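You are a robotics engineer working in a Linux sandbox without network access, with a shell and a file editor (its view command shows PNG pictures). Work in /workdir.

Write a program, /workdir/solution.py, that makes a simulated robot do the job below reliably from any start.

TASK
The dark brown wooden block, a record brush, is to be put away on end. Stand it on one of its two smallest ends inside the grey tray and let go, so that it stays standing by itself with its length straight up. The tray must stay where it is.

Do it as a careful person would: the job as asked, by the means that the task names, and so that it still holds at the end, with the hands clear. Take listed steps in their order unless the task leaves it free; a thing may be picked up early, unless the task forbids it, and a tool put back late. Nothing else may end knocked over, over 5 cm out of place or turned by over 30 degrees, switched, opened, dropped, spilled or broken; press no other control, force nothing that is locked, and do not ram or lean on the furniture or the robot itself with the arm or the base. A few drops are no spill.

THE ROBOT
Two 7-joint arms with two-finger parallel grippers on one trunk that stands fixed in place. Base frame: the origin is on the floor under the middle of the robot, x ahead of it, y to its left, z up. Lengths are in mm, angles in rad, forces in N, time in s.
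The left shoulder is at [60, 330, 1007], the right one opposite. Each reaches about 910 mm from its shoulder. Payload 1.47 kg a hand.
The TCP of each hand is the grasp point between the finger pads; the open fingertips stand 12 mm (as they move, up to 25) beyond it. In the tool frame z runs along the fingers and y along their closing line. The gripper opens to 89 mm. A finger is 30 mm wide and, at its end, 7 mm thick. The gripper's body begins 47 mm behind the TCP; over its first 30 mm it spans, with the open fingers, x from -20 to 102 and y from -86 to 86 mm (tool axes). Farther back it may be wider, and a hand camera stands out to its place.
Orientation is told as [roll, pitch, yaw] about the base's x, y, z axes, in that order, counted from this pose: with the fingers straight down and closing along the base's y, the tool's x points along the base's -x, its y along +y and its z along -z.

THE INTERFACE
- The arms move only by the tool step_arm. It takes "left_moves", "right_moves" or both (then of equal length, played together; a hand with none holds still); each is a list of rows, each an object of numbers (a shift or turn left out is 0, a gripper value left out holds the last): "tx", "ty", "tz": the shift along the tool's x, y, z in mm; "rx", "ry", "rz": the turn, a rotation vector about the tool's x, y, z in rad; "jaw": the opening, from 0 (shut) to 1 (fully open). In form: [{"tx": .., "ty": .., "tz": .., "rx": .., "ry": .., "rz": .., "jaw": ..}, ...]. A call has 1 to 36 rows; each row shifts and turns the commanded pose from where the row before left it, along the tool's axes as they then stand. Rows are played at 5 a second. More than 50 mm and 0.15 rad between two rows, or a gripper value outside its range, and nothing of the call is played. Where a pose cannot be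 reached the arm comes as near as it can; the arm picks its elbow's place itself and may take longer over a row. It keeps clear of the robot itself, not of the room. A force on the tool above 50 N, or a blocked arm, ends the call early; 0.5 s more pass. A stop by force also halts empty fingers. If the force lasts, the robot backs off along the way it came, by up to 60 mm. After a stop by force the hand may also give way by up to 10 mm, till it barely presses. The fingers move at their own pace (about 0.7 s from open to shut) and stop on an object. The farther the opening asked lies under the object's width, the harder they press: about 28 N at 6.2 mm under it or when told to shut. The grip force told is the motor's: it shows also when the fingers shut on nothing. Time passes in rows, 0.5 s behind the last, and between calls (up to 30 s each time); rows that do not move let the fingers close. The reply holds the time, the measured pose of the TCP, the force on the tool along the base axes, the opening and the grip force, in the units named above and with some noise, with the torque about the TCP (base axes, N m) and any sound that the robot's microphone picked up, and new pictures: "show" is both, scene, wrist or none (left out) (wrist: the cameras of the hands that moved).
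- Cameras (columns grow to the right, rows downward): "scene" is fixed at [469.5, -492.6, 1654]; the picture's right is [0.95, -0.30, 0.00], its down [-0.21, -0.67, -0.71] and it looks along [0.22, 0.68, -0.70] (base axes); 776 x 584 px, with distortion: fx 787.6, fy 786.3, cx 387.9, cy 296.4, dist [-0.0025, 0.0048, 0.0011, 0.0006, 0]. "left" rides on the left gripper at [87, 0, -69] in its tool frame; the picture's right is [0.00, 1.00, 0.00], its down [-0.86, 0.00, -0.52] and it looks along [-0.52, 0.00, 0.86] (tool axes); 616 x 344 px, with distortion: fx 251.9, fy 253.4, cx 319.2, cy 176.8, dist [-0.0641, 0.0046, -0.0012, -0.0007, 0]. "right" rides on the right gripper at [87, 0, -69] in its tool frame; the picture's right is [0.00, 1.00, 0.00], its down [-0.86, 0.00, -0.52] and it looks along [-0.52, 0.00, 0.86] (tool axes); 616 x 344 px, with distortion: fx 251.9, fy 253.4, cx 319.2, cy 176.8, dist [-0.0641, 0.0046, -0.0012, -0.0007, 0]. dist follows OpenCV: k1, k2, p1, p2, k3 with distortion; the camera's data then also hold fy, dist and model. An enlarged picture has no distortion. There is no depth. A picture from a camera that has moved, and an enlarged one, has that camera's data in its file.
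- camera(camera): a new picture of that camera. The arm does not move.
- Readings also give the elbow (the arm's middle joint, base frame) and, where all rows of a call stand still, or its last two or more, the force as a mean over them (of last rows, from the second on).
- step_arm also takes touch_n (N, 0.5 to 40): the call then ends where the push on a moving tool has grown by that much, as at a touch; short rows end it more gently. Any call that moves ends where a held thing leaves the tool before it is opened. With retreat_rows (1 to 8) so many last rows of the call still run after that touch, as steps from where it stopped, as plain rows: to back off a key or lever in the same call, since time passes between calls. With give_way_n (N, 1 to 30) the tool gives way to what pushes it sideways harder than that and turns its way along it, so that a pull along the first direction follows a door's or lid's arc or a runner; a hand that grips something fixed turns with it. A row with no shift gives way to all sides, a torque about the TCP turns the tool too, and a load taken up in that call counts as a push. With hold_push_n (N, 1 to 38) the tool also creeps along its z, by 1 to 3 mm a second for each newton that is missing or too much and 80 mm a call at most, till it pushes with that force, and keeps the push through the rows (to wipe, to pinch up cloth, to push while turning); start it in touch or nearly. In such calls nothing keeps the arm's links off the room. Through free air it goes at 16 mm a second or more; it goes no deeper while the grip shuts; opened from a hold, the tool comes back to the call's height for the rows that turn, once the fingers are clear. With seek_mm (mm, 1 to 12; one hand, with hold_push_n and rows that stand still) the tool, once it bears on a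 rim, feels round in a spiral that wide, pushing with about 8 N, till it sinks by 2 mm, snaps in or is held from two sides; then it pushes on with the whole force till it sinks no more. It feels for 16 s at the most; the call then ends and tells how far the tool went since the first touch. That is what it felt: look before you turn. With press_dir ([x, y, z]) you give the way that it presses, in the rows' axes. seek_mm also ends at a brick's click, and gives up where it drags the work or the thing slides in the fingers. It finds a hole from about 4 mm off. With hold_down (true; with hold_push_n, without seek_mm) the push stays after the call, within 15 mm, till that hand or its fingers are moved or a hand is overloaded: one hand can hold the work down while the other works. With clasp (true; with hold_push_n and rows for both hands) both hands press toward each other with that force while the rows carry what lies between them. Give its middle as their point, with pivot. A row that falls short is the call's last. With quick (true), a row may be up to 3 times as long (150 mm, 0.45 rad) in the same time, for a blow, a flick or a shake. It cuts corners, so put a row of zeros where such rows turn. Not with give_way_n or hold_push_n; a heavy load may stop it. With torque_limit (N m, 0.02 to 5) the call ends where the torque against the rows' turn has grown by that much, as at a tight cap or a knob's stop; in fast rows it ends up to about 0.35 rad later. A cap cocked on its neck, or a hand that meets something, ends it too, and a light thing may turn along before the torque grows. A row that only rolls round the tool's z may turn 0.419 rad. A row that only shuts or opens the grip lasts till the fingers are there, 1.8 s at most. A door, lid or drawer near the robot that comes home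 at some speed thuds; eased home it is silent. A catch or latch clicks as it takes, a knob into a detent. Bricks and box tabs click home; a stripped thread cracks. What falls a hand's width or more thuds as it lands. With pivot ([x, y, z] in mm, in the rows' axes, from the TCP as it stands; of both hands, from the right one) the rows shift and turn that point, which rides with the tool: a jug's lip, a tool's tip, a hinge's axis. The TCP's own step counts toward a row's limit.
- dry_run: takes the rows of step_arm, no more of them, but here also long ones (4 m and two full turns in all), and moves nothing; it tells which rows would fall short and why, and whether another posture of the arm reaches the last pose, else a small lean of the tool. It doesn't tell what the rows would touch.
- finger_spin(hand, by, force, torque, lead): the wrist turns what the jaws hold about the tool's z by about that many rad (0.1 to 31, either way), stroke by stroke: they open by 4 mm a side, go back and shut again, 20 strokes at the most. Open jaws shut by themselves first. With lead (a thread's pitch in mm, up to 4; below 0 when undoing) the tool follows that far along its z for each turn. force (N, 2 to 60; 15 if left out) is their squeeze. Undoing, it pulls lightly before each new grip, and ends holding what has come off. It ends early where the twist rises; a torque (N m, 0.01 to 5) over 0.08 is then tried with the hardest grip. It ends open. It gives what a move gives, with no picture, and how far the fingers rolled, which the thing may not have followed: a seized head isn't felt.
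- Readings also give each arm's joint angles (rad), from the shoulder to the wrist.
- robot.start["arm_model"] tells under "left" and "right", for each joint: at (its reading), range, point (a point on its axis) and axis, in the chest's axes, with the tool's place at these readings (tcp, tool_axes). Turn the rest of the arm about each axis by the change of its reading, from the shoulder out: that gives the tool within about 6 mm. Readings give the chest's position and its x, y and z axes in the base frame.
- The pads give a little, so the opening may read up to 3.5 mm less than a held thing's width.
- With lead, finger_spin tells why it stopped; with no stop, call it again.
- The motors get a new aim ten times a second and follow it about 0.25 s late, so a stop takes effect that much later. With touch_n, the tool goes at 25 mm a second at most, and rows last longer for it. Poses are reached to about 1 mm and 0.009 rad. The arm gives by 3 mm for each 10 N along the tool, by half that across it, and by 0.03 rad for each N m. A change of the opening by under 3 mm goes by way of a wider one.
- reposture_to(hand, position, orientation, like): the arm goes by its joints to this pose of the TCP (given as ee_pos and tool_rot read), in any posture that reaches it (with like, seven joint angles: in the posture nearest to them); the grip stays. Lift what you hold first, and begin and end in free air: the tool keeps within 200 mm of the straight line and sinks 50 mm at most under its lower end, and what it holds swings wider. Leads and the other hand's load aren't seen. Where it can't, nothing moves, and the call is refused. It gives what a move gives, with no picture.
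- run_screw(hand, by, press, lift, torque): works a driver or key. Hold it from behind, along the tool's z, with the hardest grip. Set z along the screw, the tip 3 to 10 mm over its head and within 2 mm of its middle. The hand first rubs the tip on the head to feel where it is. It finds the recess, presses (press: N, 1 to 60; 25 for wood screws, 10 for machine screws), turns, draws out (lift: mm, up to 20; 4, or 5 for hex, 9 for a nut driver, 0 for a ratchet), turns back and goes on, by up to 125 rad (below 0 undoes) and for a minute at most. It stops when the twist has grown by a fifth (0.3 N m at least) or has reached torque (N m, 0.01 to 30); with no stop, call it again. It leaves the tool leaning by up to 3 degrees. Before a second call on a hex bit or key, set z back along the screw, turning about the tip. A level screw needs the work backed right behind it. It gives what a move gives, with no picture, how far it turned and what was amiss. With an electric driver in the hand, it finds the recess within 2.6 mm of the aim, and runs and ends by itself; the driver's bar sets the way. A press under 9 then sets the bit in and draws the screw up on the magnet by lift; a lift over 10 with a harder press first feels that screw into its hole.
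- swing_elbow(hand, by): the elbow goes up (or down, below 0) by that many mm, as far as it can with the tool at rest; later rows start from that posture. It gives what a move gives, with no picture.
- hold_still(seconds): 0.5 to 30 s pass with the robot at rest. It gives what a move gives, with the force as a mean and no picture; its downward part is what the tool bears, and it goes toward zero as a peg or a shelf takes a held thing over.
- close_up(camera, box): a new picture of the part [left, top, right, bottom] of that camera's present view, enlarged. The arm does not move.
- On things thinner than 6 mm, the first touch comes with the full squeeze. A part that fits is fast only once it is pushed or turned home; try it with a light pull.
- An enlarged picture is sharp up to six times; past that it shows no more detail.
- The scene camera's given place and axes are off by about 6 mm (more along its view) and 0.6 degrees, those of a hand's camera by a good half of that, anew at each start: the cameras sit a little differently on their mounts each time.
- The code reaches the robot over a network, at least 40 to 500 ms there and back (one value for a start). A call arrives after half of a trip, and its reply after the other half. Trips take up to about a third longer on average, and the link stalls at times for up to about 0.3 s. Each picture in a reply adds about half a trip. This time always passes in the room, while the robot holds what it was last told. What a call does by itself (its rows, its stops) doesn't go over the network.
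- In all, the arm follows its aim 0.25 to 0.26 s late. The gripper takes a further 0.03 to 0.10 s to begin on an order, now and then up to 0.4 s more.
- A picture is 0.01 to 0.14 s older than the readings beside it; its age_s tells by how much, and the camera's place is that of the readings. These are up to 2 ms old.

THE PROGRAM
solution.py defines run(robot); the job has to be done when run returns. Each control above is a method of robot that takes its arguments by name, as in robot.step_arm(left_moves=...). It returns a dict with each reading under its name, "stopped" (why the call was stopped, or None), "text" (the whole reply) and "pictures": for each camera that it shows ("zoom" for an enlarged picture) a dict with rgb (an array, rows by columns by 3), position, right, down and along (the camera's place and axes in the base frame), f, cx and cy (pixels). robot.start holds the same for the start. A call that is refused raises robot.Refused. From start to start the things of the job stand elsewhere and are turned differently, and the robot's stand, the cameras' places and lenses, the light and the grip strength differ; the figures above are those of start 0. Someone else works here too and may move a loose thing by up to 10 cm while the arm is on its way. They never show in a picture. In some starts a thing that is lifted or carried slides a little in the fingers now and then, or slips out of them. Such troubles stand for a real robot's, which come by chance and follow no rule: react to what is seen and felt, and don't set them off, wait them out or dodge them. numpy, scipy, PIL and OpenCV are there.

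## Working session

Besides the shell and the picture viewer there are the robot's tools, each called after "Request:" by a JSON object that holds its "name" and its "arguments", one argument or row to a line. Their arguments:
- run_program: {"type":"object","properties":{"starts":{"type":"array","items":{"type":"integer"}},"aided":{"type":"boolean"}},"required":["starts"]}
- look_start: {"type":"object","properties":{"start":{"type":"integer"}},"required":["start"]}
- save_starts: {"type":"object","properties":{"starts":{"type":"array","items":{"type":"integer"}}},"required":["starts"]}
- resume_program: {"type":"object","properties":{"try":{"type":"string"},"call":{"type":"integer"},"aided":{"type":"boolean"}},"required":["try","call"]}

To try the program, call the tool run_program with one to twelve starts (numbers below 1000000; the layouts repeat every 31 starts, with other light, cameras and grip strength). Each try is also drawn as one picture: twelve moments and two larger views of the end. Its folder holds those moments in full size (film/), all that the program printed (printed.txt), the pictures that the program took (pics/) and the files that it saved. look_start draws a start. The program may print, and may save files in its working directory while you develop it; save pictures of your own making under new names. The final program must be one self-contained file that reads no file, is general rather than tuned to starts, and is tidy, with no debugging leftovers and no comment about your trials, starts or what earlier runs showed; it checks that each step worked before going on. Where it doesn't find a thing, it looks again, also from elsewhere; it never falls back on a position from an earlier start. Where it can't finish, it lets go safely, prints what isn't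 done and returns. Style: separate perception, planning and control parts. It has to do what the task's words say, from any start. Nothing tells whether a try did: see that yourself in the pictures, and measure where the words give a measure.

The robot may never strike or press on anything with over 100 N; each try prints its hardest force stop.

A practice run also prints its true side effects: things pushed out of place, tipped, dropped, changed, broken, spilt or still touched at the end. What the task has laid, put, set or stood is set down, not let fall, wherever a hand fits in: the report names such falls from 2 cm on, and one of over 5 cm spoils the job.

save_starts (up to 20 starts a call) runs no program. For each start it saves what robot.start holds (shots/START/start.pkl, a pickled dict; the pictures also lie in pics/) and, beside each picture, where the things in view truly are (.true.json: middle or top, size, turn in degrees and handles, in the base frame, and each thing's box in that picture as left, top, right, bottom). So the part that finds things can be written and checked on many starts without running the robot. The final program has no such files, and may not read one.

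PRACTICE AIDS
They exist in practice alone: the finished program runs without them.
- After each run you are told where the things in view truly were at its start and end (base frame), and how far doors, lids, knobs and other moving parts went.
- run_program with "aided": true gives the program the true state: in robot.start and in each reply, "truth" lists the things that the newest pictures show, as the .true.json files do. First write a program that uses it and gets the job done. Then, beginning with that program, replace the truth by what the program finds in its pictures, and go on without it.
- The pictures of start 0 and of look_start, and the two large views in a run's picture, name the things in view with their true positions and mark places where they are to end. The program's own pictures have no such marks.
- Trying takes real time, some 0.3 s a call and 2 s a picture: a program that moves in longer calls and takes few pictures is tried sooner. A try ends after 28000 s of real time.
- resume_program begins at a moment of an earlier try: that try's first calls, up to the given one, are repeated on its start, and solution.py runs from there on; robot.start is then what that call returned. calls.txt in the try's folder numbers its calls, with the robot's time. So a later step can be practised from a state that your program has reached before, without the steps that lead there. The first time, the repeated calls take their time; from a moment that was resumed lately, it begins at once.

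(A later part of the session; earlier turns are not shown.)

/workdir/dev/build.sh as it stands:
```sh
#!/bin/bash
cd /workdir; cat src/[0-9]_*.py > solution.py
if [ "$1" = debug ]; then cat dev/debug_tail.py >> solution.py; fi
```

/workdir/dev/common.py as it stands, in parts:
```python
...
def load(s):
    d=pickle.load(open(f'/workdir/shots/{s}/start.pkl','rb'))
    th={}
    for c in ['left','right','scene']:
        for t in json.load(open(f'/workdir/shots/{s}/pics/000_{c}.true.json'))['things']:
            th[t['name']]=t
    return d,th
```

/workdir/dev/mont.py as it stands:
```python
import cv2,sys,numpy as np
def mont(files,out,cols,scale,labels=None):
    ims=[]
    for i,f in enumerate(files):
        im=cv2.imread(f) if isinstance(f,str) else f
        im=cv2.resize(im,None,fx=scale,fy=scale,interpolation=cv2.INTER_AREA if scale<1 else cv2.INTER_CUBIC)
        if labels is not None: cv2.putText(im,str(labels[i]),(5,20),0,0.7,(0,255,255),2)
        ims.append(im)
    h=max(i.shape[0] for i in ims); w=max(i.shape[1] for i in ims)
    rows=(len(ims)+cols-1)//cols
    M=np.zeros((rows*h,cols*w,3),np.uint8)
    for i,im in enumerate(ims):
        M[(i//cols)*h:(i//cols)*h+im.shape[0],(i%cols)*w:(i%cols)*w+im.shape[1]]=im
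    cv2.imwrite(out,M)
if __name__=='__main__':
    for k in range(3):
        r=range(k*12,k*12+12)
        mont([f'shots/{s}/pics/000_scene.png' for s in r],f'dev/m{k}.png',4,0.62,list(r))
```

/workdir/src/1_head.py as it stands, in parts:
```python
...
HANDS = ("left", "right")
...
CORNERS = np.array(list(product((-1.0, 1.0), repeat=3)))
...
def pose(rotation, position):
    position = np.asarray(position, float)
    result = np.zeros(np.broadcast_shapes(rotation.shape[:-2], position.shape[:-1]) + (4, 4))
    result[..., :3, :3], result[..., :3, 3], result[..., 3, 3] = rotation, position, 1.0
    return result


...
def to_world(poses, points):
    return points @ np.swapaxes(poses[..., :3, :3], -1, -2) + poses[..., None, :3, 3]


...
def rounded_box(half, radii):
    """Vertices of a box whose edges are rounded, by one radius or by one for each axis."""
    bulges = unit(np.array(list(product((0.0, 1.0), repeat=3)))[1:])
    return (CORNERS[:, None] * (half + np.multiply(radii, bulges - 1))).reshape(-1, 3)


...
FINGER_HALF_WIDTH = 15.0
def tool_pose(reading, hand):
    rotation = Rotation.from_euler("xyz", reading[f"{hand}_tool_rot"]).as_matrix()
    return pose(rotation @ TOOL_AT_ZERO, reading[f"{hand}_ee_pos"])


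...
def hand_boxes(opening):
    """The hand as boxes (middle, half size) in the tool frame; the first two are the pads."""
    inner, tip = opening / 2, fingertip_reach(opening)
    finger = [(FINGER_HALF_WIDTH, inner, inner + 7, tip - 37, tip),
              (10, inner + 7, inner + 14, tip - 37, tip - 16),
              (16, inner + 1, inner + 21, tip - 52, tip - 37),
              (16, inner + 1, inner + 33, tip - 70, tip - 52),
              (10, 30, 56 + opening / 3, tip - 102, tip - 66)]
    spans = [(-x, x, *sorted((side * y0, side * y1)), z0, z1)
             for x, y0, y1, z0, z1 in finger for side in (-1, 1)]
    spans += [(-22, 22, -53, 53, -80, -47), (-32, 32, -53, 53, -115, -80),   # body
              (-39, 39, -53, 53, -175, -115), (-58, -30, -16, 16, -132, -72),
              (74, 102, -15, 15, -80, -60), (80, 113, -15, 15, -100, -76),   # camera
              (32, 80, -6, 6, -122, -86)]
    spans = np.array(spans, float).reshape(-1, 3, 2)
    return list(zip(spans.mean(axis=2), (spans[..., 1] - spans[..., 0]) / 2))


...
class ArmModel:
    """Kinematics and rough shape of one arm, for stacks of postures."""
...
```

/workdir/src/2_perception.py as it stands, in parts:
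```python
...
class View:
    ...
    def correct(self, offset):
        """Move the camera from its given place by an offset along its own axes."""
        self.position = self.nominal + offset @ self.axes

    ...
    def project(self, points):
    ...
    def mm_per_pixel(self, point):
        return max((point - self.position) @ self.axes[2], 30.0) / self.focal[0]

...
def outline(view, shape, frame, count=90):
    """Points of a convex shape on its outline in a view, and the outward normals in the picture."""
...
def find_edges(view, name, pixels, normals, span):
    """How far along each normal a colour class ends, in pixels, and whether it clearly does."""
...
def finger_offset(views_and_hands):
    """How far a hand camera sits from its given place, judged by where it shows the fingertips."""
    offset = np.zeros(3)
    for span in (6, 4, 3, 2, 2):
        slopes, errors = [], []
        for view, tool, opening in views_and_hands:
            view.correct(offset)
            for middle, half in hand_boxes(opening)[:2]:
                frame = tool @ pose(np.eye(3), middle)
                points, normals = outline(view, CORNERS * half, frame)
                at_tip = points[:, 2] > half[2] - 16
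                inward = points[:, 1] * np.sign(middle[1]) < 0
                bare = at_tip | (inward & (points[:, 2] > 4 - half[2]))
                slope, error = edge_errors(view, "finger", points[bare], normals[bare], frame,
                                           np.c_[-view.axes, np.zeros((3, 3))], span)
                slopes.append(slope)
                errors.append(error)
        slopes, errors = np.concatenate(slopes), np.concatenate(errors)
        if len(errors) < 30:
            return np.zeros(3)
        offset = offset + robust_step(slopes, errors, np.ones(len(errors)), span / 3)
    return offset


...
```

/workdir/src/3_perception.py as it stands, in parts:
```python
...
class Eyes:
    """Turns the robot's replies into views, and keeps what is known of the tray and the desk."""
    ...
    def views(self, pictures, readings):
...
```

```bash
cd /workdir; ls runs; ls runs/007_start11; cat runs/007_start11/printed.txt | cut -c1-220; cat dev/t9.py; cat dev/replay.py; cat dev/labels.py; cat dev/common.py
```

```text
003_start1
004_start18
005_start21
006_start0
007_start1
007_start11
007_start13
007_start21
007_start30
007_start6
calls.txt
film
film.png
log.pkl
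pics
printed.txt
solution.py
#0 survey (8.2s): [882.9  -3.3 862. ] yaw 93 el 0.0 | err [ 3.9 -2.3 -4. ] yaw 1.0 truetilt 0 tray [ 3.4 -2.2 -4. ]
#0 grasp (0.1s): right depth -2.0 h 34.4 slant 27.0 area 360 skew 48 open 89 slack 19 gap 85.1
#7 find_brush (1.9s): [878.1   0.7 865.3] yaw 93 el 0.0 | err [-0.9  1.7 -0.7] yaw 0.9 truetilt 0 tray [-0.5  0.1 -0.7]
#7 grasp (0.2s): right depth -2.0 h 28.4 slant 27.0 area 503 skew 48 open 89 slack 22 gap 82.0
#9 find_brush (0.3s): [880.3   0.8 865.3] yaw 93 el 0.0 | err [ 1.3  1.8 -0.7] yaw 0.9 truetilt 0 tray [-0.5  0.1 -0.7]
#9 grasp (0.1s): right depth -2.0 h 28.4 slant 27.0 area 503 skew 48 open 89 slack 20 gap 83.5
#13 straddle (0.1s): True z 878.4 q [-0.   1.3  0.8  0.9  0.1  0.2 -1. ]
#15 measure_hold (0.1s): depth -2.9 h 33.4 slant 25.3 area 365 w 34.0 [913.1  11.  859.6] yaw 45 el -1.2 | err [ 4.1  4.  -6.4] yaw -0.1 truetilt 0 tray [-0.5  0.1 -0.7]
#16 choose_carry (0.6s): upright True goal [668.7 115.4 960.2] head 16 slack 44
   #26 step_arm stopped: stopped in row 9 (right hand): the held thing left the tool; the comma [0.9, 0.5, 0.4] [0.2, 1.0, 0.3]
Trying again: a move was stopped in row 9 (right hand): the held thing left the tool; the commanded pose is now the measured one
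#22 find_brush (6.3s): [899.4  -0.  865.1] yaw 44 el 0.0 | err [ 0.4  1.  -0.9] yaw -0.6 truetilt 0 tray [-0.4  0.1 -0.9]
#22 grasp (0.1s): right depth 6.0 h 29.7 slant 32.0 area 627 skew 6 open 89 slack 28 gap 76.6
#24 find_brush (0.3s): [899.6  -0.2 865.1] yaw 46 el 0.0 | err [ 0.6  0.8 -0.9] yaw 0.9 truetilt 0 tray [-0.4  0.1 -0.9]
#24 grasp (0.1s): right depth 6.0 h 29.7 slant 32.0 area 627 skew 6 open 89 slack 27 gap 79.0
#28 straddle (0.1s): True z 879.4 q [ 0.   1.2  0.6  1.   0.1  0.1 -0.8]
#30 measure_hold (0.1s): depth 7.2 h 35.5 slant 33.0 area 469 w 34.0 [902.8  -2.8 860.9] yaw 40 el 1.3 | err [ 1.8  1.2 -5.1] yaw -0.8 truetilt 1 tray [-0.4  0.1 -0.9]
#31 choose_carry (0.7s): upright True goal [680.8 101.2 949.9] head 76 slack 46
   #48 step_arm stopped: stopped in row 7 (right hand): the held thing left the tool; the comma [0.0, 0.3, 0.7] [-0.2, -0.4, -0.2]
Trying again: a move was stopped in row 7 (right hand): the held thing left the tool; the commanded pose is now the measured one
#37 find_brush (5.7s): [900.   -3.6 865.5] yaw 40 el 0.0 | err [ 0.   1.4 -0.5] yaw 1.0 truetilt 0 tray [-0.9  0.3 -0.5]
#37 grasp (0.2s): right depth 14.0 h 29.7 slant 32.0 area 730 skew 6 open 89 slack 25 gap 75.0
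#39 find_brush (0.3s): [901.4  -4.6 865.5] yaw 40 el 0.0 | err [ 1.4  0.4 -0.5] yaw 0.8 truetilt 0 tray [-0.9  0.3 -0.5]
#39 grasp (0.2s): right depth 14.0 h 29.7 slant 32.0 area 730 skew 6 open 89 slack 24 gap 76.4
#43 straddle (0.1s): True z 879.8 q [ 0.1  1.2  0.5  1.   0.1  0.1 -0.6]
#45 measure_hold (0.1s): depth 14.5 h 31.1 slant 29.1 area 676 w 34.4 [903.9  -6.4 863.2] yaw 34 el -2.7 | err [ 1.9  1.6 -2.8] yaw -0.1 truetilt 0 tray [-0.9  0.3 -0.5]
#46 choose_carry (0.5s): upright True goal [678.9 106.6 943. ] head 66 slack 49
   #70 step_arm stopped: stopped in row 10 (right hand): the held thing left the tool; the comm [-0.4, -0.5, 0.2] [-0.5, 0.3, 0.1]
Trying again: a move was stopped in row 10 (right hand): the held thing left the tool; the commanded pose is now the measured one
#52 find_brush (3.9s): [898.6   0.3 865.5] yaw 33 el 0.0 | err [ 0.6  2.3 -0.5] yaw 0.1 truetilt 0 tray [-0.9  0.3 -0.5]
#52 grasp (0.2s): right depth 14.0 h 29.7 slant 32.0 area 730 skew 6 open 89 slack 29 gap 63.5
#54 find_brush (0.2s): [899.1  -0.4 865.5] yaw 34 el 0.0 | err [ 1.1  1.6 -0.5] yaw 0.7 truetilt 0 tray [-0.9  0.3 -0.5]
#54 grasp (0.2s): right depth 14.0 h 29.7 slant 32.0 area 730 skew 6 open 89 slack 28 gap 64.7
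#58 straddle (0.1s): True z 879.5 q [ 0.2  1.2  0.2  1.   0.1 -0.  -0.4]
#60 measure_hold (0.1s): depth 15.8 h 35.0 slant 32.8 area 548 w 33.9 [901.5  -3.  860.9] yaw 28 el 0.7 | err [ 1.5  1.  -5.1] yaw -0.4 truetilt 0 tray [-0.9  0.3 -0.5]
#61 choose_carry (0.6s): upright True goal [680.4 101.9 941.7] head 76 slack 47
   #92 step_arm stopped: stopped in row 8 (right hand): the held thing left the tool; the comma [-0.5, 0.7, -0.4] [1.6, 0.2, 1.5]
Trying again: a move was stopped in row 8 (right hand): the held thing left the tool; the commanded pose is now the measured one
#67 find_brush (3.4s): [895.   -2.7 865.4] yaw 31 el 0.0 | err [ 1.   2.3 -0.6] yaw 0.8 truetilt 0 tray [-0.8  0.3 -0.6]
#67 grasp (0.2s): right depth 14.0 h 29.7 slant 32.0 area 730 skew 0 open 89 slack 34 gap 63.6
#69 find_brush (0.2s): [895.5  -3.6 865.4] yaw 31 el 0.0 | err [ 1.5  1.4 -0.6] yaw 0.6 truetilt 0 tray [-0.8  0.3 -0.6]
#69 grasp (0.2s): right depth 14.0 h 29.7 slant 32.0 area 730 skew 0 open 89 slack 34 gap 64.3
#73 straddle (0.1s): True z 878.6 q [ 0.2  1.2  0.4  1.1  0.1 -0.  -0.5]
#75 measure_hold (0.1s): depth 14.1 h 36.8 slant 34.4 area 479 w 34.1 [896.1  -2.9 859.5] yaw 31 el 2.5 | err [ 2.1  1.1 -6.5] yaw 0.1 truetilt 0 tray [-0.8  0.3 -0.6]
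#76 choose_carry (0.6s): upright True goal [680.  100.2 943.3] head 76 slack 52
#78 measure_hold (0.5s): depth 8.2 h 10.7 slant -0.8 area 819 w 34.1 [746.8  86.4 949.8] yaw 60 el -50.6 | err [-0.2  5.4 -2.2] yaw 54.8 truetilt 85 tray [-0.7  4.5 -2.5]
#78 choose_carry (0.0s): upright True None
#78 choose_carry (0.1s): upright False None
Trying again: no way was found to carry the brush
#83 find_brush (4.8s): [780.5  69.  901.5] yaw 105 el -90.0 | err [ 0.5  1.  -0.5] yaw -3.9 truetilt 90 tray [-0.8  0.2 -0.5]
#83 grasp (0.2s): right depth 22.0 h 30.9 slant 38.0 area 740 skew 0 open 89 slack 42 gap 35.2
#88 find_brush (3.5s): [782.3  68.  901.6] yaw 109 el -90.0 | err [ 2.3 -0.  -0.4] yaw 0.0 truetilt 90 tray [-1.1  0.2 -0.4]
#88 grasp (0.2s): right depth 22.0 h 31.9 slant 45.0 area 725 skew 0 open 89 slack 64 gap 22.3
#90 find_brush (0.1s): [784.4  71.  901.6] yaw 112 el -90.0 | err [ 4.4  3.  -0.4] yaw 2.7 truetilt 90 tray [-1.1  0.2 -0.4]
#90 grasp (0.2s): left depth 22.0 h 30.9 slant 38.0 area 740 skew 0 open 89 slack 58 gap 34.8
#98 find_brush (5.2s): [782.7  68.9 901.6] yaw 106 el -90.0 | err [ 2.7  0.9 -0.4] yaw -2.7 truetilt 90 tray [-1.3 -4.2 -0.4]
#98 grasp (0.2s): left depth 22.0 h 30.9 slant 38.0 area 740 skew 0 open 89 slack 69 gap 35.6
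#100 find_brush (0.1s): [783.1  69.1 901.6] yaw 105 el -90.0 | err [ 3.1  1.1 -0.4] yaw -3.6 truetilt 90 tray [-1.3 -4.2 -0.4]
#100 grasp (0.2s): left depth 22.0 h 30.9 slant 38.0 area 740 skew 0 open 89 slack 70 gap 35.5
#104 straddle (0.1s): True z 931.5 q [ 0.7  0.7 -0.3  1.3 -0.4  0.6 -2.1]
#106 measure_hold (0.4s): depth 20.4 h 33.3 slant 38.4 area 661 w 32.0 [785.6  69.8 899.9] yaw -108 el -89.6 | err [ 5.6  1.8 -2.1] yaw -22.7 truetilt 90 tray [-1.3 -4.2 -0.4]
#107 choose_carry (0.3s): upright True goal [667.7 112.5 937.2] head 11 slack 187
#109 measure_hold (0.7s): depth -28.5 h 22.8 slant 22.5 area 0 w 32.0 [697.  117.1 905. ] yaw 11 el -74.0 | err [ 11.    3.1 -11. ] yaw 2.9 truetilt 89 tray [ 17.9  25.7 -11.9]
#110 choose_carry (0.4s): upright True goal [626.1 188.  974.6] head 6 slack 191
#112 measure_hold (0.2s): depth -28.9 h 22.9 slant 22.5 area 0 w 32.0 [631.6 188.  936.6] yaw 51 el -89.8 | err [  7.6   2.  -13.4] yaw 23.8 truetilt 89 tray [ 2.2 -0.9 -1.4]
#113 choose_carry (0.5s): upright True goal [610.2 162.7 985.5] head 3 slack 195
#115 measure_hold (0.1s): depth -28.8 h 23.7 slant 22.8 area 0 w 32.0 [618.7 164.1 946.7] yaw -172 el -89.4 | err [  8.7   1.1 -14.3] yaw -16.7 truetilt 89 tray [ 2.4 -1.2 -1.4]
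#116 choose_carry (0.5s): upright True goal [609.7 162.4 985.4] head 3 slack 197
   #178 step_arm stopped: stopped in row 28 (left hand): the force on the tool changed by as muc [-0.3, 0.1, -0.1] [-0.1, -0.3, 0.6]
#119 lower (0.0s): dz -12.1 F [-0.3, 0.1, -0.1]
#120 measure_hold (0.1s): depth -28.7 h 21.7 slant 21.9 area 0 w 32.0 [617.5 163.4 892.8] yaw 3 el -88.6 | err [  8.5   1.4 -13.2] yaw -36.6 truetilt 89 tray [ 3.  -1.1 -1.3]
#125 find_brush (7.3s): [611.5 161.  901.8] yaw 3 el -88.6 | err [ 2.5 -0.  -4.2] yaw 87.6 truetilt 90 tray [ 4.7 -1.2 -4.6]
Done: the brush stands on end in the tray.
from replay import *
for run in sys.argv[1:]:
  L=pickle.load(open(glob.glob(f'/workdir/runs/{run}/log.pkl')[0],'rb'));n=-1;print(run)
  for name,k,r in L:
    if name=='note': continue
    n+=1
    if name=='step_arm':
        h='left' if 'left_moves' in k else 'right'
        if r[h+'_finger_force']>1 or r['stopped']:
            b=truth_of(r,'record brush')
            print(n,h,len(k[h+'_moves']),'t',r['clock'],'w',r[h+'_grip_width'],'F',r[h+'_finger_force'],r[h+'_ee_pos'],r[h+'_force'],r[h+'_moment'],(r['stopped'] or '')[:55],[ (a,v) for a,v in r.items() if not a.startswith(('left_','right_','chest')) and a not in('truth','pictures','text','clock','stopped')],b and b['centre'])
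import sys,pickle,glob;sys.path.insert(0,'/workdir')
from solution import *
from mont import mont
np.set_printoptions(precision=1,suppress=True,linewidth=200)
def truth_of(r,name):
    t=r.get('truth') or []
    if isinstance(t,dict): t=t.get('things',[])
    return next((x for x in t if x['name']==name),None)
def replay(run):
    """yields (call no, view, readings, note-after, reply)"""
    L=pickle.load(open(sorted(glob.glob(f'/workdir/runs/{run}*/log.pkl'),key=len)[0],'rb'))
    st=L[0][2];eyes=Eyes({h:ArmModel(st,h) for h in HANDS});R=dict(st);n=-1;out=[]
    for i,(name,k,r) in enumerate(L):
        if name=='note': continue
        n+=1
        if name!='dry_run': R.update(r)
        if r.get('pictures'):
            note=next(((l[1],l[2]) for l in L[i:] if l[0]=='note'),None)
            for v in eyes.views(r["pictures"],R): v.wood=eyes.wood[v.camera];out.append((n,v,dict(R),note,r))
    return eyes,out,L
def draw(v,items,z=2):
    im=cv2.resize(v.rgb.astype('u1')[...,::-1],None,fx=z,fy=z,interpolation=cv2.INTER_CUBIC)
    for shape,T,col in items:
        if T is None: continue
        p,_=outline(v,shape,T,120);w=to_world(T,p)
        for q in v.project(w)[v.frames(w)]: cv2.circle(im,tuple(((q+.5)*z-.5).round().astype(int).tolist()),1,col,-1)
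    return im
def overlay(v,R,note,z=2):
    s=note[1];items=[(TRAY_SHAPE,s['tray'],(255,255,0))]
    if s['hold'] is not None and note[0]=='measure_hold': items.append((BRUSH_SHAPE,tool_pose(R,s['hand'])@s['hold'],(0,255,0)))
    else: items.append((BRUSH_SHAPE,s['brush'],(0,255,255)))
    if v.camera in HANDS:
        for m,h in hand_boxes(R[v.camera+'_grip_width'])[:2]: items.append((CORNERS*h,tool_pose(R,v.camera)@pose(np.eye(3),m),(255,0,255)))
    return draw(v,items,z)
if __name__=='__main__':
    eyes,out,L=replay(sys.argv[1]);want=list(map(int,sys.argv[2:]))
    sel=[o for o in out if not want or o[0] in want];print(eyes.offsets)
    z=1.5 if len(sel)<=6 else 1
    mont([np.clip(overlay(v,R,note,z)**1.0*1.3,0,255).astype('u1') for n,v,R,note,r in sel],'/workdir/dev/m5.png',2 if len(sel)<=6 else 3,1,[o[0] for o in sel])
from replay import *
def true_brush(r,R,state):
    """true pose from truth; rotation from yaw when lying, or from the tool's motion since the pinch"""
    t=truth_of(r,'record brush')
    if t is None: return None
    h=next((h for h in HANDS if R[h+'_finger_force']>5 and R[h+'_grip_width']>25),None)
    if h is None:
        state.clear()
        if t['tilt']==0: return pose(headed(np.radians(t['yaw'])),t['centre'])
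        return None
    tool=tool_pose(R,h)
    if 'H' not in state:
        if t['tilt']>1: state['H']=None
        else:
            yaw=np.arctan2(tool[1,2],tool[0,2]);B=pose(headed(yaw),t['centre']);H=np.linalg.inv(tool)@B;H[1,3]=0;state['H']=H
    if state['H'] is None: return None
    B=tool@state['H']
    return B if np.linalg.norm(B[:3,3]-t['centre'])<4 else None
def features(v,wood):
    logs=np.log(cv2.GaussianBlur(v.rgb,(0,0),0.7)+4)
    c=np.dstack([logs[...,0]-logs[...,1],logs[...,2]-logs[...,1],logs.mean(2)])-wood
    return np.dstack([1.35*c[...,0]+c[...,1],c[...,1]-c[...,0],c[...,2]]).astype('f4')
def labelled(runs):
    for run in runs:
        eyes,out,L=replay(run);state={}
        for n,v,R,note,r in out:
            B=true_brush(r,R,state)
            yield run,n,v,R,r,B,eyes
if __name__=='__main__':
    runs=[p.split('/')[-2] for p in sorted(glob.glob('/workdir/runs/*/log.pkl')) if p.split('/')[-2]>='006']
    I=[];O=[]
    for run,n,v,R,r,B,eyes in labelled(runs):
        if B is None or v.camera=='scene' or v.mm_per_pixel(B[:3,3])>1.3: continue
        f=features(v,v.wood);p,nn=outline(v,BRUSH_SHAPE,B);w=to_world(B,p);k=v.sees(w)
        if k.sum()<10: continue
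        px=v.project(w[k]);s=1/v.mm_per_pixel(B[:3,3])
        I.append(sample(f,px-7*s*nn[k])[:,0]);O.append(sample(f,px+6*s*nn[k])[:,0])
    I=np.concatenate(I);O=np.concatenate(O);ims=[]
    for (a,x0,xs),(b,y0,ys) in (((0,.35,900),(2,.5,200)),((0,.35,900),(1,.9,400)),((1,.6,500),(2,.5,200))):
        im=np.full((650,640,3),255,'u1')
        for g in np.arange(-1,1.1,.1): x=int((g+x0)*xs);cv2.line(im,(x,0),(x,700),(220,220,220));cv2.putText(im,'%.1f'%g,(x,15),0,.4,(0,0,0))
        for g in np.arange(-3,1.1,.25): y=int((y0-g)*ys);cv2.line(im,(0,y),(700,y),(220,220,220));cv2.putText(im,'%.2f'%g,(0,y),0,.4,(0,0,0))
        for A,col in((O,(0,170,0)),(I,(0,0,255))):
            for q in A: cv2.circle(im,(int((q[a]+x0)*xs),int((y0-q[b])*ys)),1,col,-1)
        ims.append(im)
    mont(ims,'m5.png',3,1,['ruddy-light','ruddy-grey','grey-light'])
import json,pickle,os,numpy as np
def load(s):
    d=pickle.load(open(f'/workdir/shots/{s}/start.pkl','rb'))
    th={}
    for c in ['left','right','scene']:
        for t in json.load(open(f'/workdir/shots/{s}/pics/000_{c}.true.json'))['things']:
            th[t['name']]=t
    return d,th
```

```bash
cd /workdir/dev; python t9.py 007_start11 2>&1 | cut -c1-200 | head -120
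```

```text
007_start11
14 right 10 t 35.7 w 34.0 F 20.3 [874.5, -27.5, 878.2] [0.1, 0.2, 0.2] [0.01, -0.03, 0.03]  [("right joints allow a turn about the tool's z of", [4.538, -2.618])] [909.0, 7.0, 866.0]
17 right 29 t 39.7 w 0.0 F 20.2 [852.4, -11.5, 946.8] [0.2, 1.0, 0.3] [-0.03, 0.01, -0.02] stopped in row 9 (right hand): the held thing left the  [("right joints allow a turn about the tool's z of", 
29 right 10 t 69.8 w 34.0 F 22.3 [868.3, -32.0, 879.4] [-0.2, 0.2, -0.1] [0.01, 0.0, 0.0]  [("right joints allow a turn about the tool's z of", [4.363, -2.793])] [901.0, -4.0, 866.0]
32 right 29 t 73.5 w 0.1 F 19.8 [857.0, -22.9, 937.9] [-0.2, -0.4, -0.2] [0.01, -0.05, -0.03] stopped in row 7 (right hand): the held thing left the  [("right joints allow a turn about the tool's z of
44 right 10 t 101.3 w 34.4 F 20.8 [873.4, -26.9, 880.0] [-0.5, -0.6, -0.4] [0.0, 0.03, 0.02]  [("right joints allow a turn about the tool's z of", [4.189, -3.142])] [902.0, -8.0, 866.0]
47 right 29 t 105.3 w 0.1 F 18.4 [847.6, -10.0, 941.3] [-0.5, 0.3, 0.1] [-0.01, -0.03, -0.04] stopped in row 10 (right hand): the held thing left the [("right joints allow a turn about the tool's z of
59 right 10 t 132.5 w 33.9 F 20.2 [869.2, -19.9, 879.5] [-0.6, -0.4, 2.0] [-0.04, -0.03, 0.02]  [("right joints allow a turn about the tool's z of", [4.014, -3.491])] [900.0, -4.0, 866.0]
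62 right 31 t 136.4 w 0.0 F 20.2 [851.2, -8.7, 937.7] [1.6, 0.2, 1.5] [-0.04, 0.07, 0.03] stopped in row 8 (right hand): the held thing left the  [("right joints allow a turn about the tool's z of", [
74 right 10 t 162.8 w 34.1 F 20.0 [863.0, -23.0, 878.6] [-0.1, 0.7, -0.5] [0.03, 0.01, 0.01]  [("right joints allow a turn about the tool's z of", [4.189, -3.316])] [894.0, -4.0, 866.0]
77 right 31 t 171.3 w 34.1 F 20.7 [730.4, 66.6, 985.7] [-0.2, 0.7, -0.8] [-0.01, 0.06, 0.01]  [("right joints allow a turn about the tool's z of", [1.92, -4.887])] [747.0, 81.0, 952.0]
105 left 10 t 232.5 w 32.0 F 24.8 [769.0, 65.4, 931.5] [0.1, -0.3, -0.2] [0.03, 0.0, 0.0]  [("left joints allow a turn about the tool's z of", [1.047, -5.934])] [780.0, 68.0, 902.0]
108 left 23 t 239.4 w 32.0 F 25.1 [668.8, 111.6, 980.5] [1.4, 0.8, -0.2] [-0.06, -0.12, -0.04]  [("left joints allow a turn about the tool's z of", [1.047, -6.109])] [686.0, 114.0, 916.0]
111 left 22 t 246.5 w 32.0 F 24.6 [624.5, 187.0, 1017.5] [-0.6, 0.0, -0.2] [0.02, 0.02, -0.03]  [("left joints allow a turn about the tool's z of", [0.349, -5.76])] [624.0, 186.0, 950.0]
114 left 21 t 253.0 w 32.0 F 23.9 [611.9, 163.8, 1027.6] [0.1, 1.3, 0.0] [-0.01, 0.0, 0.01]  [("left joints allow a turn about the tool's z of", [0.349, -5.76])] [610.0, 163.0, 961.0]
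117 left 21 t 259.3 w 32.0 F 24.7 [609.4, 160.8, 1028.7] [0.0, 0.2, -0.4] [0.01, -0.01, 0.01]  [("left joints allow a turn about the tool's z of", [0.349, -5.76])] [608.0, 160.0, 962.0]
118 left 11 t 262.4 w 32.0 F 24.5 [609.9, 162.8, 997.7] [0.2, 0.0, -0.1] [0.02, 0.01, -0.04]  [("left joints allow a turn about the tool's z of", [0.349, -5.76])] [609.0, 162.0, 931.0]
119 left 33 t 268.7 w 32.0 F 25.2 [609.9, 163.0, 973.3] [-0.3, 0.1, -0.1] [0.0, -0.03, -0.01] stopped in row 28 (left hand): the force on the tool ch [("left joints allow a turn about the tool's z of"
```

```bash
cd /workdir; ls runs/*/pics | grep -i zoom | head; cat runs/006_start0/calls.txt | cut -c1-150; cat runs/006_start0/printed.txt | cut -c1-200; python - <<'E'
import sys; sys.path.insert(0,'dev')
from common import *
print({tuple(load(s)[1]['record brush']['size']) for s in range(40)})
print(load(0)[1]['record brush'])
E
```

```text
006_zoom.json
006_zoom.png
008_zoom.json
008_zoom.png
011_zoom.json
011_zoom.png
013_zoom.json
013_zoom.png
014_zoom.json
014_zoom.png
1 15.5 s reposture_to
2 16.7 s step_arm
3 19.9 s reposture_to
4 21.1 s step_arm
5 21.2 s camera
6 21.4 s camera
7 21.6 s camera
8 30.1 s step_arm
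9 30.3 s camera
10 32.1 s step_arm
11 35.9 s step_arm
12 37.1 s step_arm
13 37.3 s camera
14 40.6 s step_arm
15 40.7 s camera
16 41.6 s dry_run
17 48.5 s step_arm
18 48.6 s camera
19 49.7 s dry_run
20 54.6 s step_arm
21 54.7 s camera
22 55.7 s dry_run
23 60.5 s step_arm
24 63.1 s step_arm
25 67.4 s step_arm
26 67.5 s camera
27 70.4 s step_arm
28 73.6 s step_arm
29 73.7 s camera
30 73.9 s camera
31 74.1 s camera
#0 survey (11.6s): [884.4 -13.  855. ] yaw 152 el 0.0 | err [ -1.6  -2.  -11. ] yaw 1.8 truetilt 0 tray [  0.2  -1.2 -11. ]
#0 grasp (0.1s): left depth 14.0 h 29.7 slant 32.0 area 730 skew 0 open 89 slack 39 gap 40.6
#7 find_brush (5.6s): [889.  -11.8 867. ] yaw -29 el 0.0 | err [ 3.  -0.8  1. ] yaw 1.4 truetilt 0 tray [-1.5 -1.1  1. ]
#7 grasp (0.1s): left depth 14.0 h 29.7 slant 32.0 area 730 skew 0 open 89 slack 36 gap 43.6
#9 find_brush (0.3s): [889.4 -11.1 867. ] yaw 150 el 0.0 | err [ 3.4 -0.1  1. ] yaw 0.4 truetilt 0 tray [-1.5 -1.1  1. ]
#9 grasp (0.1s): left depth 14.0 h 29.7 slant 32.0 area 730 skew 0 open 89 slack 35 gap 42.8
#13 straddle (0.3s): True z 880.6 q [ 0.2  1.1  0.3  1.1  0.  -0.  -0.4]
#15 measure_hold (0.1s): depth 13.3 h 37.5 slant 33.1 area 444 w 33.9 [889.4 -11.6 860.1] yaw -30 el 1.2 | err [ 2.4 -1.6 -5.9] yaw 0.2 truetilt 0 tray [-1.5 -1.1  1. ]
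#16 choose_carry (0.7s): upright True goal [629.8 145.3 946.8] head 23 slack 198
#18 measure_hold (0.5s): depth 15.0 h 39.2 slant 35.0 area 400 w 33.9 [717.2 105.8 954.5] yaw -60 el -58.0 | err [ 5.2  3.8 -2.5] yaw -6.2 truetilt 83 tray [-2.1 -2.3  1. ]
#19 choose_carry (0.5s): upright True goal [627.6 143.6 945.1] head 23 slack 205
#21 measure_hold (0.5s): depth 14.4 h 38.6 slant 35.0 area 414 w 33.9 [648.7 153.8 950. ] yaw 115 el -89.8 | err [ 5.7  1.8 -2. ] yaw -87.5 truetilt 93 tray [0.1 2.3 1. ]
#22 choose_carry (0.4s): upright True goal [630.4 148.3 945.6] head 24 slack 203
   #38 step_arm stopped: stopped in row 18 (left hand): the force on the tool changed by as muc [0.1, 0.7, 0.6] [0.2, 0.7, -0.5]
#25 lower (0.0s): dz -3.7 F [0.1, 0.7, 0.6]
#26 measure_hold (0.4s): depth 13.6 h 35.7 slant 32.7 area 508 w 33.9 [650.5 157.8 904.3] yaw 30 el -87.7 | err [ 4.5  1.8 -2.7] yaw 6.0 truetilt 93 tray [ 0.4  3.1 -1.6]
#31 find_brush (4.2s): [647.7 157.7 905.5] yaw 23 el -87.7 | err [-1.3  0.7 -0.5] yaw -0.6 truetilt 90 tray [ 1.2  2.  -2.2]
Done: the brush stands on end in the tray.
{(104.0, 34.0, 32.0)}
{'name': 'record brush', 'centre': [886.0, -11.0, 866.0], 'size': [104.0, 34.0, 32.0], 'yaw': 150.0, 'tilt': 0, 'foot_top_z': [850.0, 882.0], 'box': [538, 398, 625, 444]}
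```

```bash
cd /workdir; ls runs/*/pics/*zoom*; for f in runs/003_start1/pics/*zoom*.json; do echo $f; cat $f | tr -d '\n ' | cut -c1-500; echo; done; grep -n close_up runs/003_start1/solution.py runs/004_start18/solution.py runs/005_start21/solution.py | cut -c1-250
```

```text
runs/003_start1/pics/006_zoom.json
runs/003_start1/pics/006_zoom.png
runs/003_start1/pics/008_zoom.json
runs/003_start1/pics/008_zoom.png
runs/003_start1/pics/011_zoom.json
runs/003_start1/pics/011_zoom.png
runs/003_start1/pics/013_zoom.json
runs/003_start1/pics/013_zoom.png
runs/003_start1/pics/014_zoom.json
runs/003_start1/pics/014_zoom.png
runs/004_start18/pics/005_zoom.json
runs/004_start18/pics/005_zoom.png
runs/004_start18/pics/014_zoom.json
runs/004_start18/pics/014_zoom.png
runs/005_start21/pics/001_zoom.json
runs/005_start21/pics/001_zoom.png
runs/005_start21/pics/002_zoom.json
runs/005_start21/pics/002_zoom.png
runs/005_start21/pics/005_zoom.json
runs/005_start21/pics/005_zoom.png
runs/005_start21/pics/009_zoom.json
runs/005_start21/pics/009_zoom.png
runs/003_start1/pics/006_zoom.json
{"position":[1108.4,101.4,1583.5],"right":[-0.0739,0.9973,0.0],"down":[0.7537,0.0559,-0.6548],"along":[-0.653,-0.0484,-0.7558],"f":1614.4,"cx":75.7,"cy":589.8,"age_s":0.023}

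runs/003_start1/pics/008_zoom.json
{"position":[1108.4,101.4,1583.5],"right":[-0.0739,0.9973,0.0],"down":[0.7537,0.0559,-0.6548],"along":[-0.653,-0.0484,-0.7558],"f":1614.4,"cx":75.7,"cy":589.8,"age_s":0.033}

runs/003_start1/pics/011_zoom.json
{"position":[1108.4,101.4,1583.5],"right":[-0.0739,0.9973,0.0],"down":[0.7537,0.0559,-0.6548],"along":[-0.653,-0.0484,-0.7558],"f":1614.9,"cx":86.2,"cy":449.4,"age_s":0.024}

runs/003_start1/pics/013_zoom.json
{"position":[1108.4,101.4,1583.5],"right":[-0.0739,0.9973,0.0],"down":[0.7537,0.0559,-0.6548],"along":[-0.653,-0.0484,-0.7558],"f":1614.9,"cx":86.2,"cy":449.4,"age_s":0.055}

runs/003_start1/pics/014_zoom.json
{"position":[646.9,198.8,1069.2],"right":[-0.0002,-1.0,-0.0012],"down":[-0.8557,-0.0005,0.5176],"along":[-0.5176,0.0011,-0.8557],"f":427.3,"cx":324.2,"cy":131.8,"age_s":0.044}

runs/003_start1/solution.py:15:        z=keep('zoom',robot.close_up(camera='scene',box=box)); print(z['text']); print({k:(v if k!='rgb' else v.shape) for k,v in z['pictures']['zoom'].items()},box)
runs/003_start1/solution.py:23:        z=keep('zoom',robot.close_up(camera='scene',box=box))
runs/003_start1/solution.py:24:    z=keep('wzoom',robot.close_up(camera='left',box=[200,100,420,300])); print({k:(v if k!='rgb' else v.shape) for k,v in z['pictures']['zoom'].items()})
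runs/004_start18/solution.py:55:        keep('zoom',robot.close_up(camera='scene',box=[100,100,600,480]))
runs/005_start21/solution.py:530:        u=v.project(np.array(c,float));r=robot.close_up(camera='scene',box=[int(u[0]-w*1.3),int(u[1]-w),int(u[0]+w*1.3),int(u[1]+w)]);log.append(r['pictures']['zoom'])
runs/005_start21/solution.py:536:        log.append(robot.close_up(camera='left',box=[160,140,480,340])['pictures']['zoom'])
```

```bash
cd /workdir/dev; cat mont.py; python replay.py 006_start0 13 15 18 21 26 31
```

```text
import cv2,sys,numpy as np
def mont(files,out,cols,scale,labels=None):
    ims=[]
    for i,f in enumerate(files):
        im=cv2.imread(f) if isinstance(f,str) else f
        im=cv2.resize(im,None,fx=scale,fy=scale,interpolation=cv2.INTER_AREA if scale<1 else cv2.INTER_CUBIC)
        if labels is not None: cv2.putText(im,str(labels[i]),(5,20),0,0.7,(0,255,255),2)
        ims.append(im)
    h=max(i.shape[0] for i in ims); w=max(i.shape[1] for i in ims)
    rows=(len(ims)+cols-1)//cols
    M=np.zeros((rows*h,cols*w,3),np.uint8)
    for i,im in enumerate(ims):
        M[(i//cols)*h:(i//cols)*h+im.shape[0],(i%cols)*w:(i%cols)*w+im.shape[1]]=im
    cv2.imwrite(out,M)
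if __name__=='__main__':
    for k in range(3):
        r=range(k*12,k*12+12)
        mont([f'shots/{s}/pics/000_scene.png' for s in r],f'dev/m{k}.png',4,0.62,list(r))
{'scene': array([0., 0., 0.]), 'left': array([-2.3, -1.5,  5. ]), 'right': array([-3.1, -0. , -1.4])}
```

View /workdir/dev/m5.png

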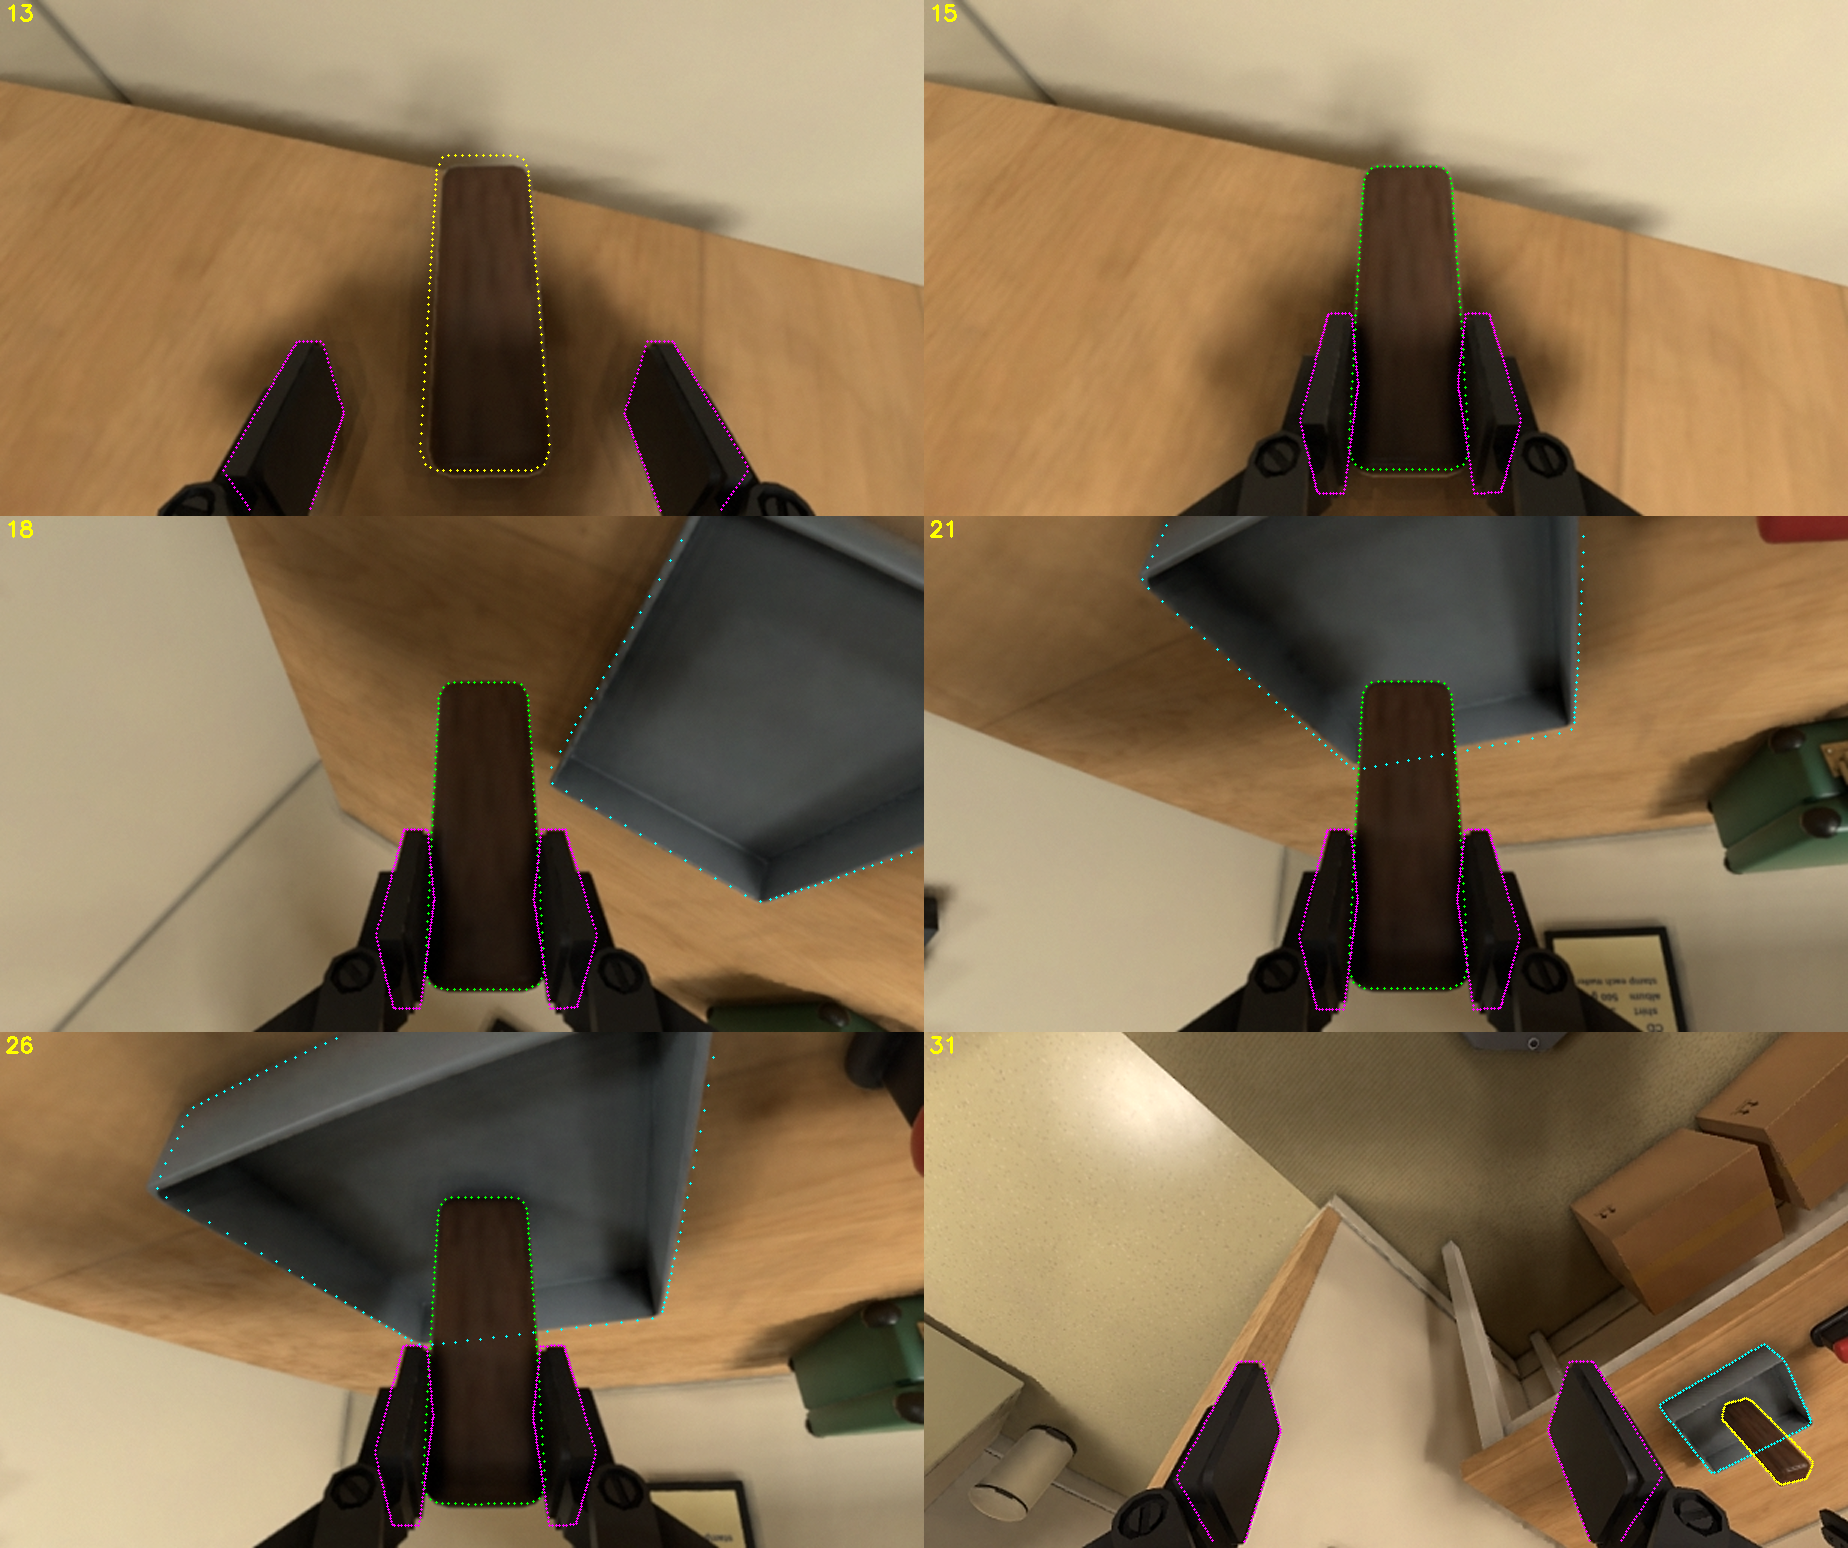

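```bash
cd /workdir/dev; cat t8.py; cat > t11.py <<'E'
from replay import *
from common import load
# mean residual of the finger outline at zero offset, by outline point
res={};ims=[]
acc=[]
for s in range(40):
    d,th=load(s);eyes=Eyes({h:ArmModel(d,h) for h in HANDS})
    for v in eyes.views({h:d['pictures'][h] for h in HANDS},d):
        off=eyes.offsets[v.camera];v.correct(off-[-0.1,-0.2,2.3])
        tool=tool_pose(d,v.camera);op=d[v.camera+'_grip_width']
        for k,(m,h) in enumerate(hand_boxes(op)[:2]):
            F=tool@pose(np.eye(3),m);p,n=outline(v,CORNERS*h,F)
            px=v.project(to_world(F,p));o,c=find_edges(v,'finger',px,n,4);sc=np.array([v.mm_per_pixel(w) for w in to_world(F,p)])
            for q,oo,cc,ss in zip(p,o,c,sc):
                if cc:
                    q=q*[1,np.sign(m[1]),1];res.setdefault((round(q[0]/5)*5,round(q[1]/3.5)*3.5,round(q[2]/4)*4),[]).append(oo*ss)
for k in sorted(res):
    if len(res[k])>60: print(k,len(res[k]),'%.2f +- %.2f'%(np.median(res[k]),1.48*np.median(abs(np.array(res[k])-np.median(res[k])))))
E
python t11.py
```

```text
from replay import *
from common import load
import solution
np.set_printoptions(precision=2)
D=[load(s)[0] for s in range(40)]
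VS=[]
for d in D:
    eyes=Eyes({h:ArmModel(d,h) for h in HANDS})
    VS+=[(v,tool_pose(d,v.camera),d[v.camera+'_grip_width'],v.rgb.copy()) for v in eyes.views(d['pictures'],d) if v.camera in HANDS]
for g in (1,1.6,2.2):
    O=[]
    for v,T,w,rgb in VS:
        v.rgb=(rgb/255)**g*255;O.append(finger_offset([(v,T,w)]))
    O=np.array(O);print(g,O.mean(0),O.std(0),np.median(O,0))
print(np.mean([to_local(T,v.nominal) for v,T,w,r in VS],0),np.std([to_local(T,v.nominal) for v,T,w,r in VS],0))
(-15, -3.5, -20) 108 -0.27 +- 0.63
(-15, -3.5, -16) 386 -0.31 +- 0.30
(-15, -3.5, -12) 412 -0.38 +- 0.18
(-15, -3.5, -8) 396 -0.40 +- 0.18
(-15, -3.5, -4) 373 -0.42 +- 0.16
(-15, -3.5, 0) 426 -0.40 +- 0.16
(-15, -3.5, 4) 402 -0.40 +- 0.13
(-15, -3.5, 8) 368 -0.43 +- 0.12
(-15, -3.5, 12) 426 -0.40 +- 0.12
(-15, -3.5, 16) 359 -0.58 +- 0.23
(-15, -3.5, 20) 196 -0.99 +- 0.19
(-10, -3.5, 20) 283 -0.87 +- 0.18
(-5, -3.5, 20) 343 -0.85 +- 0.18
(0, -3.5, 20) 332 -0.86 +- 0.21
(5, -3.5, 20) 322 -0.87 +- 0.24
(10, -3.5, 20) 334 -0.88 +- 0.26
(15, -3.5, 20) 306 -2.11 +- 0.28
(15, 0.0, 20) 349 -0.89 +- 0.26
(15, 3.5, -16) 389 1.45 +- 0.26
(15, 3.5, -12) 387 1.46 +- 0.27
(15, 3.5, -8) 373 1.46 +- 0.27
(15, 3.5, -4) 331 1.43 +- 0.28
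(15, 3.5, 0) 351 0.99 +- 0.45
(15, 3.5, 4) 347 0.68 +- 0.13
(15, 3.5, 8) 385 0.68 +- 0.14
(15, 3.5, 12) 397 0.70 +- 0.15
(15, 3.5, 16) 406 0.57 +- 0.29
(15, 3.5, 20) 220 -0.89 +- 0.30
```

```bash
cd /workdir; python - <<'E'
import re
p='src/1_head.py';s=open(p).read()
s=s.replace("finger = [(FINGER_HALF_WIDTH, inner, inner + 7, tip - 37, tip),","finger = [(FINGER_HALF_WIDTH, inner + 0.5, inner + 7.8, tip - 37, tip - 0.8),")
open(p,'w').write(s)
p='src/2_perception.py';s=open(p).read()
s=s.replace("points, normals = outline(view, CORNERS * half, frame)\n                at_tip","points, normals = outline(view, rounded_box(half, 1.5), frame)\n                at_tip")
open(p,'w').write(s)
E
dev/build.sh; cd dev; sed -i 's/for g in (1,1.6,2.2)/for g in (1,)/' t8.py; python t8.py
```

```text
1 [-0.04 -0.04 -1.27] [2.28 2.19 4.03] [ 0.32 -0.37 -1.52]
[ 86.52  -0.   -69.28] [0.94 0.97 0.38]
```

```bash
cd /workdir; sed -i 's/inner + 0.5, inner + 7.8, tip - 37, tip - 0.8/inner + 0.3, inner + 7.6, tip - 37, tip - 0.6/' src/1_head.py; dev/build.sh; cd dev; python t8.py
```

```text
1 [-0.04  0.01 -0.55] [2.27 2.18 4.02] [ 0.31 -0.35 -0.8 ]
[ 86.52  -0.   -69.28] [0.94 0.97 0.38]
```

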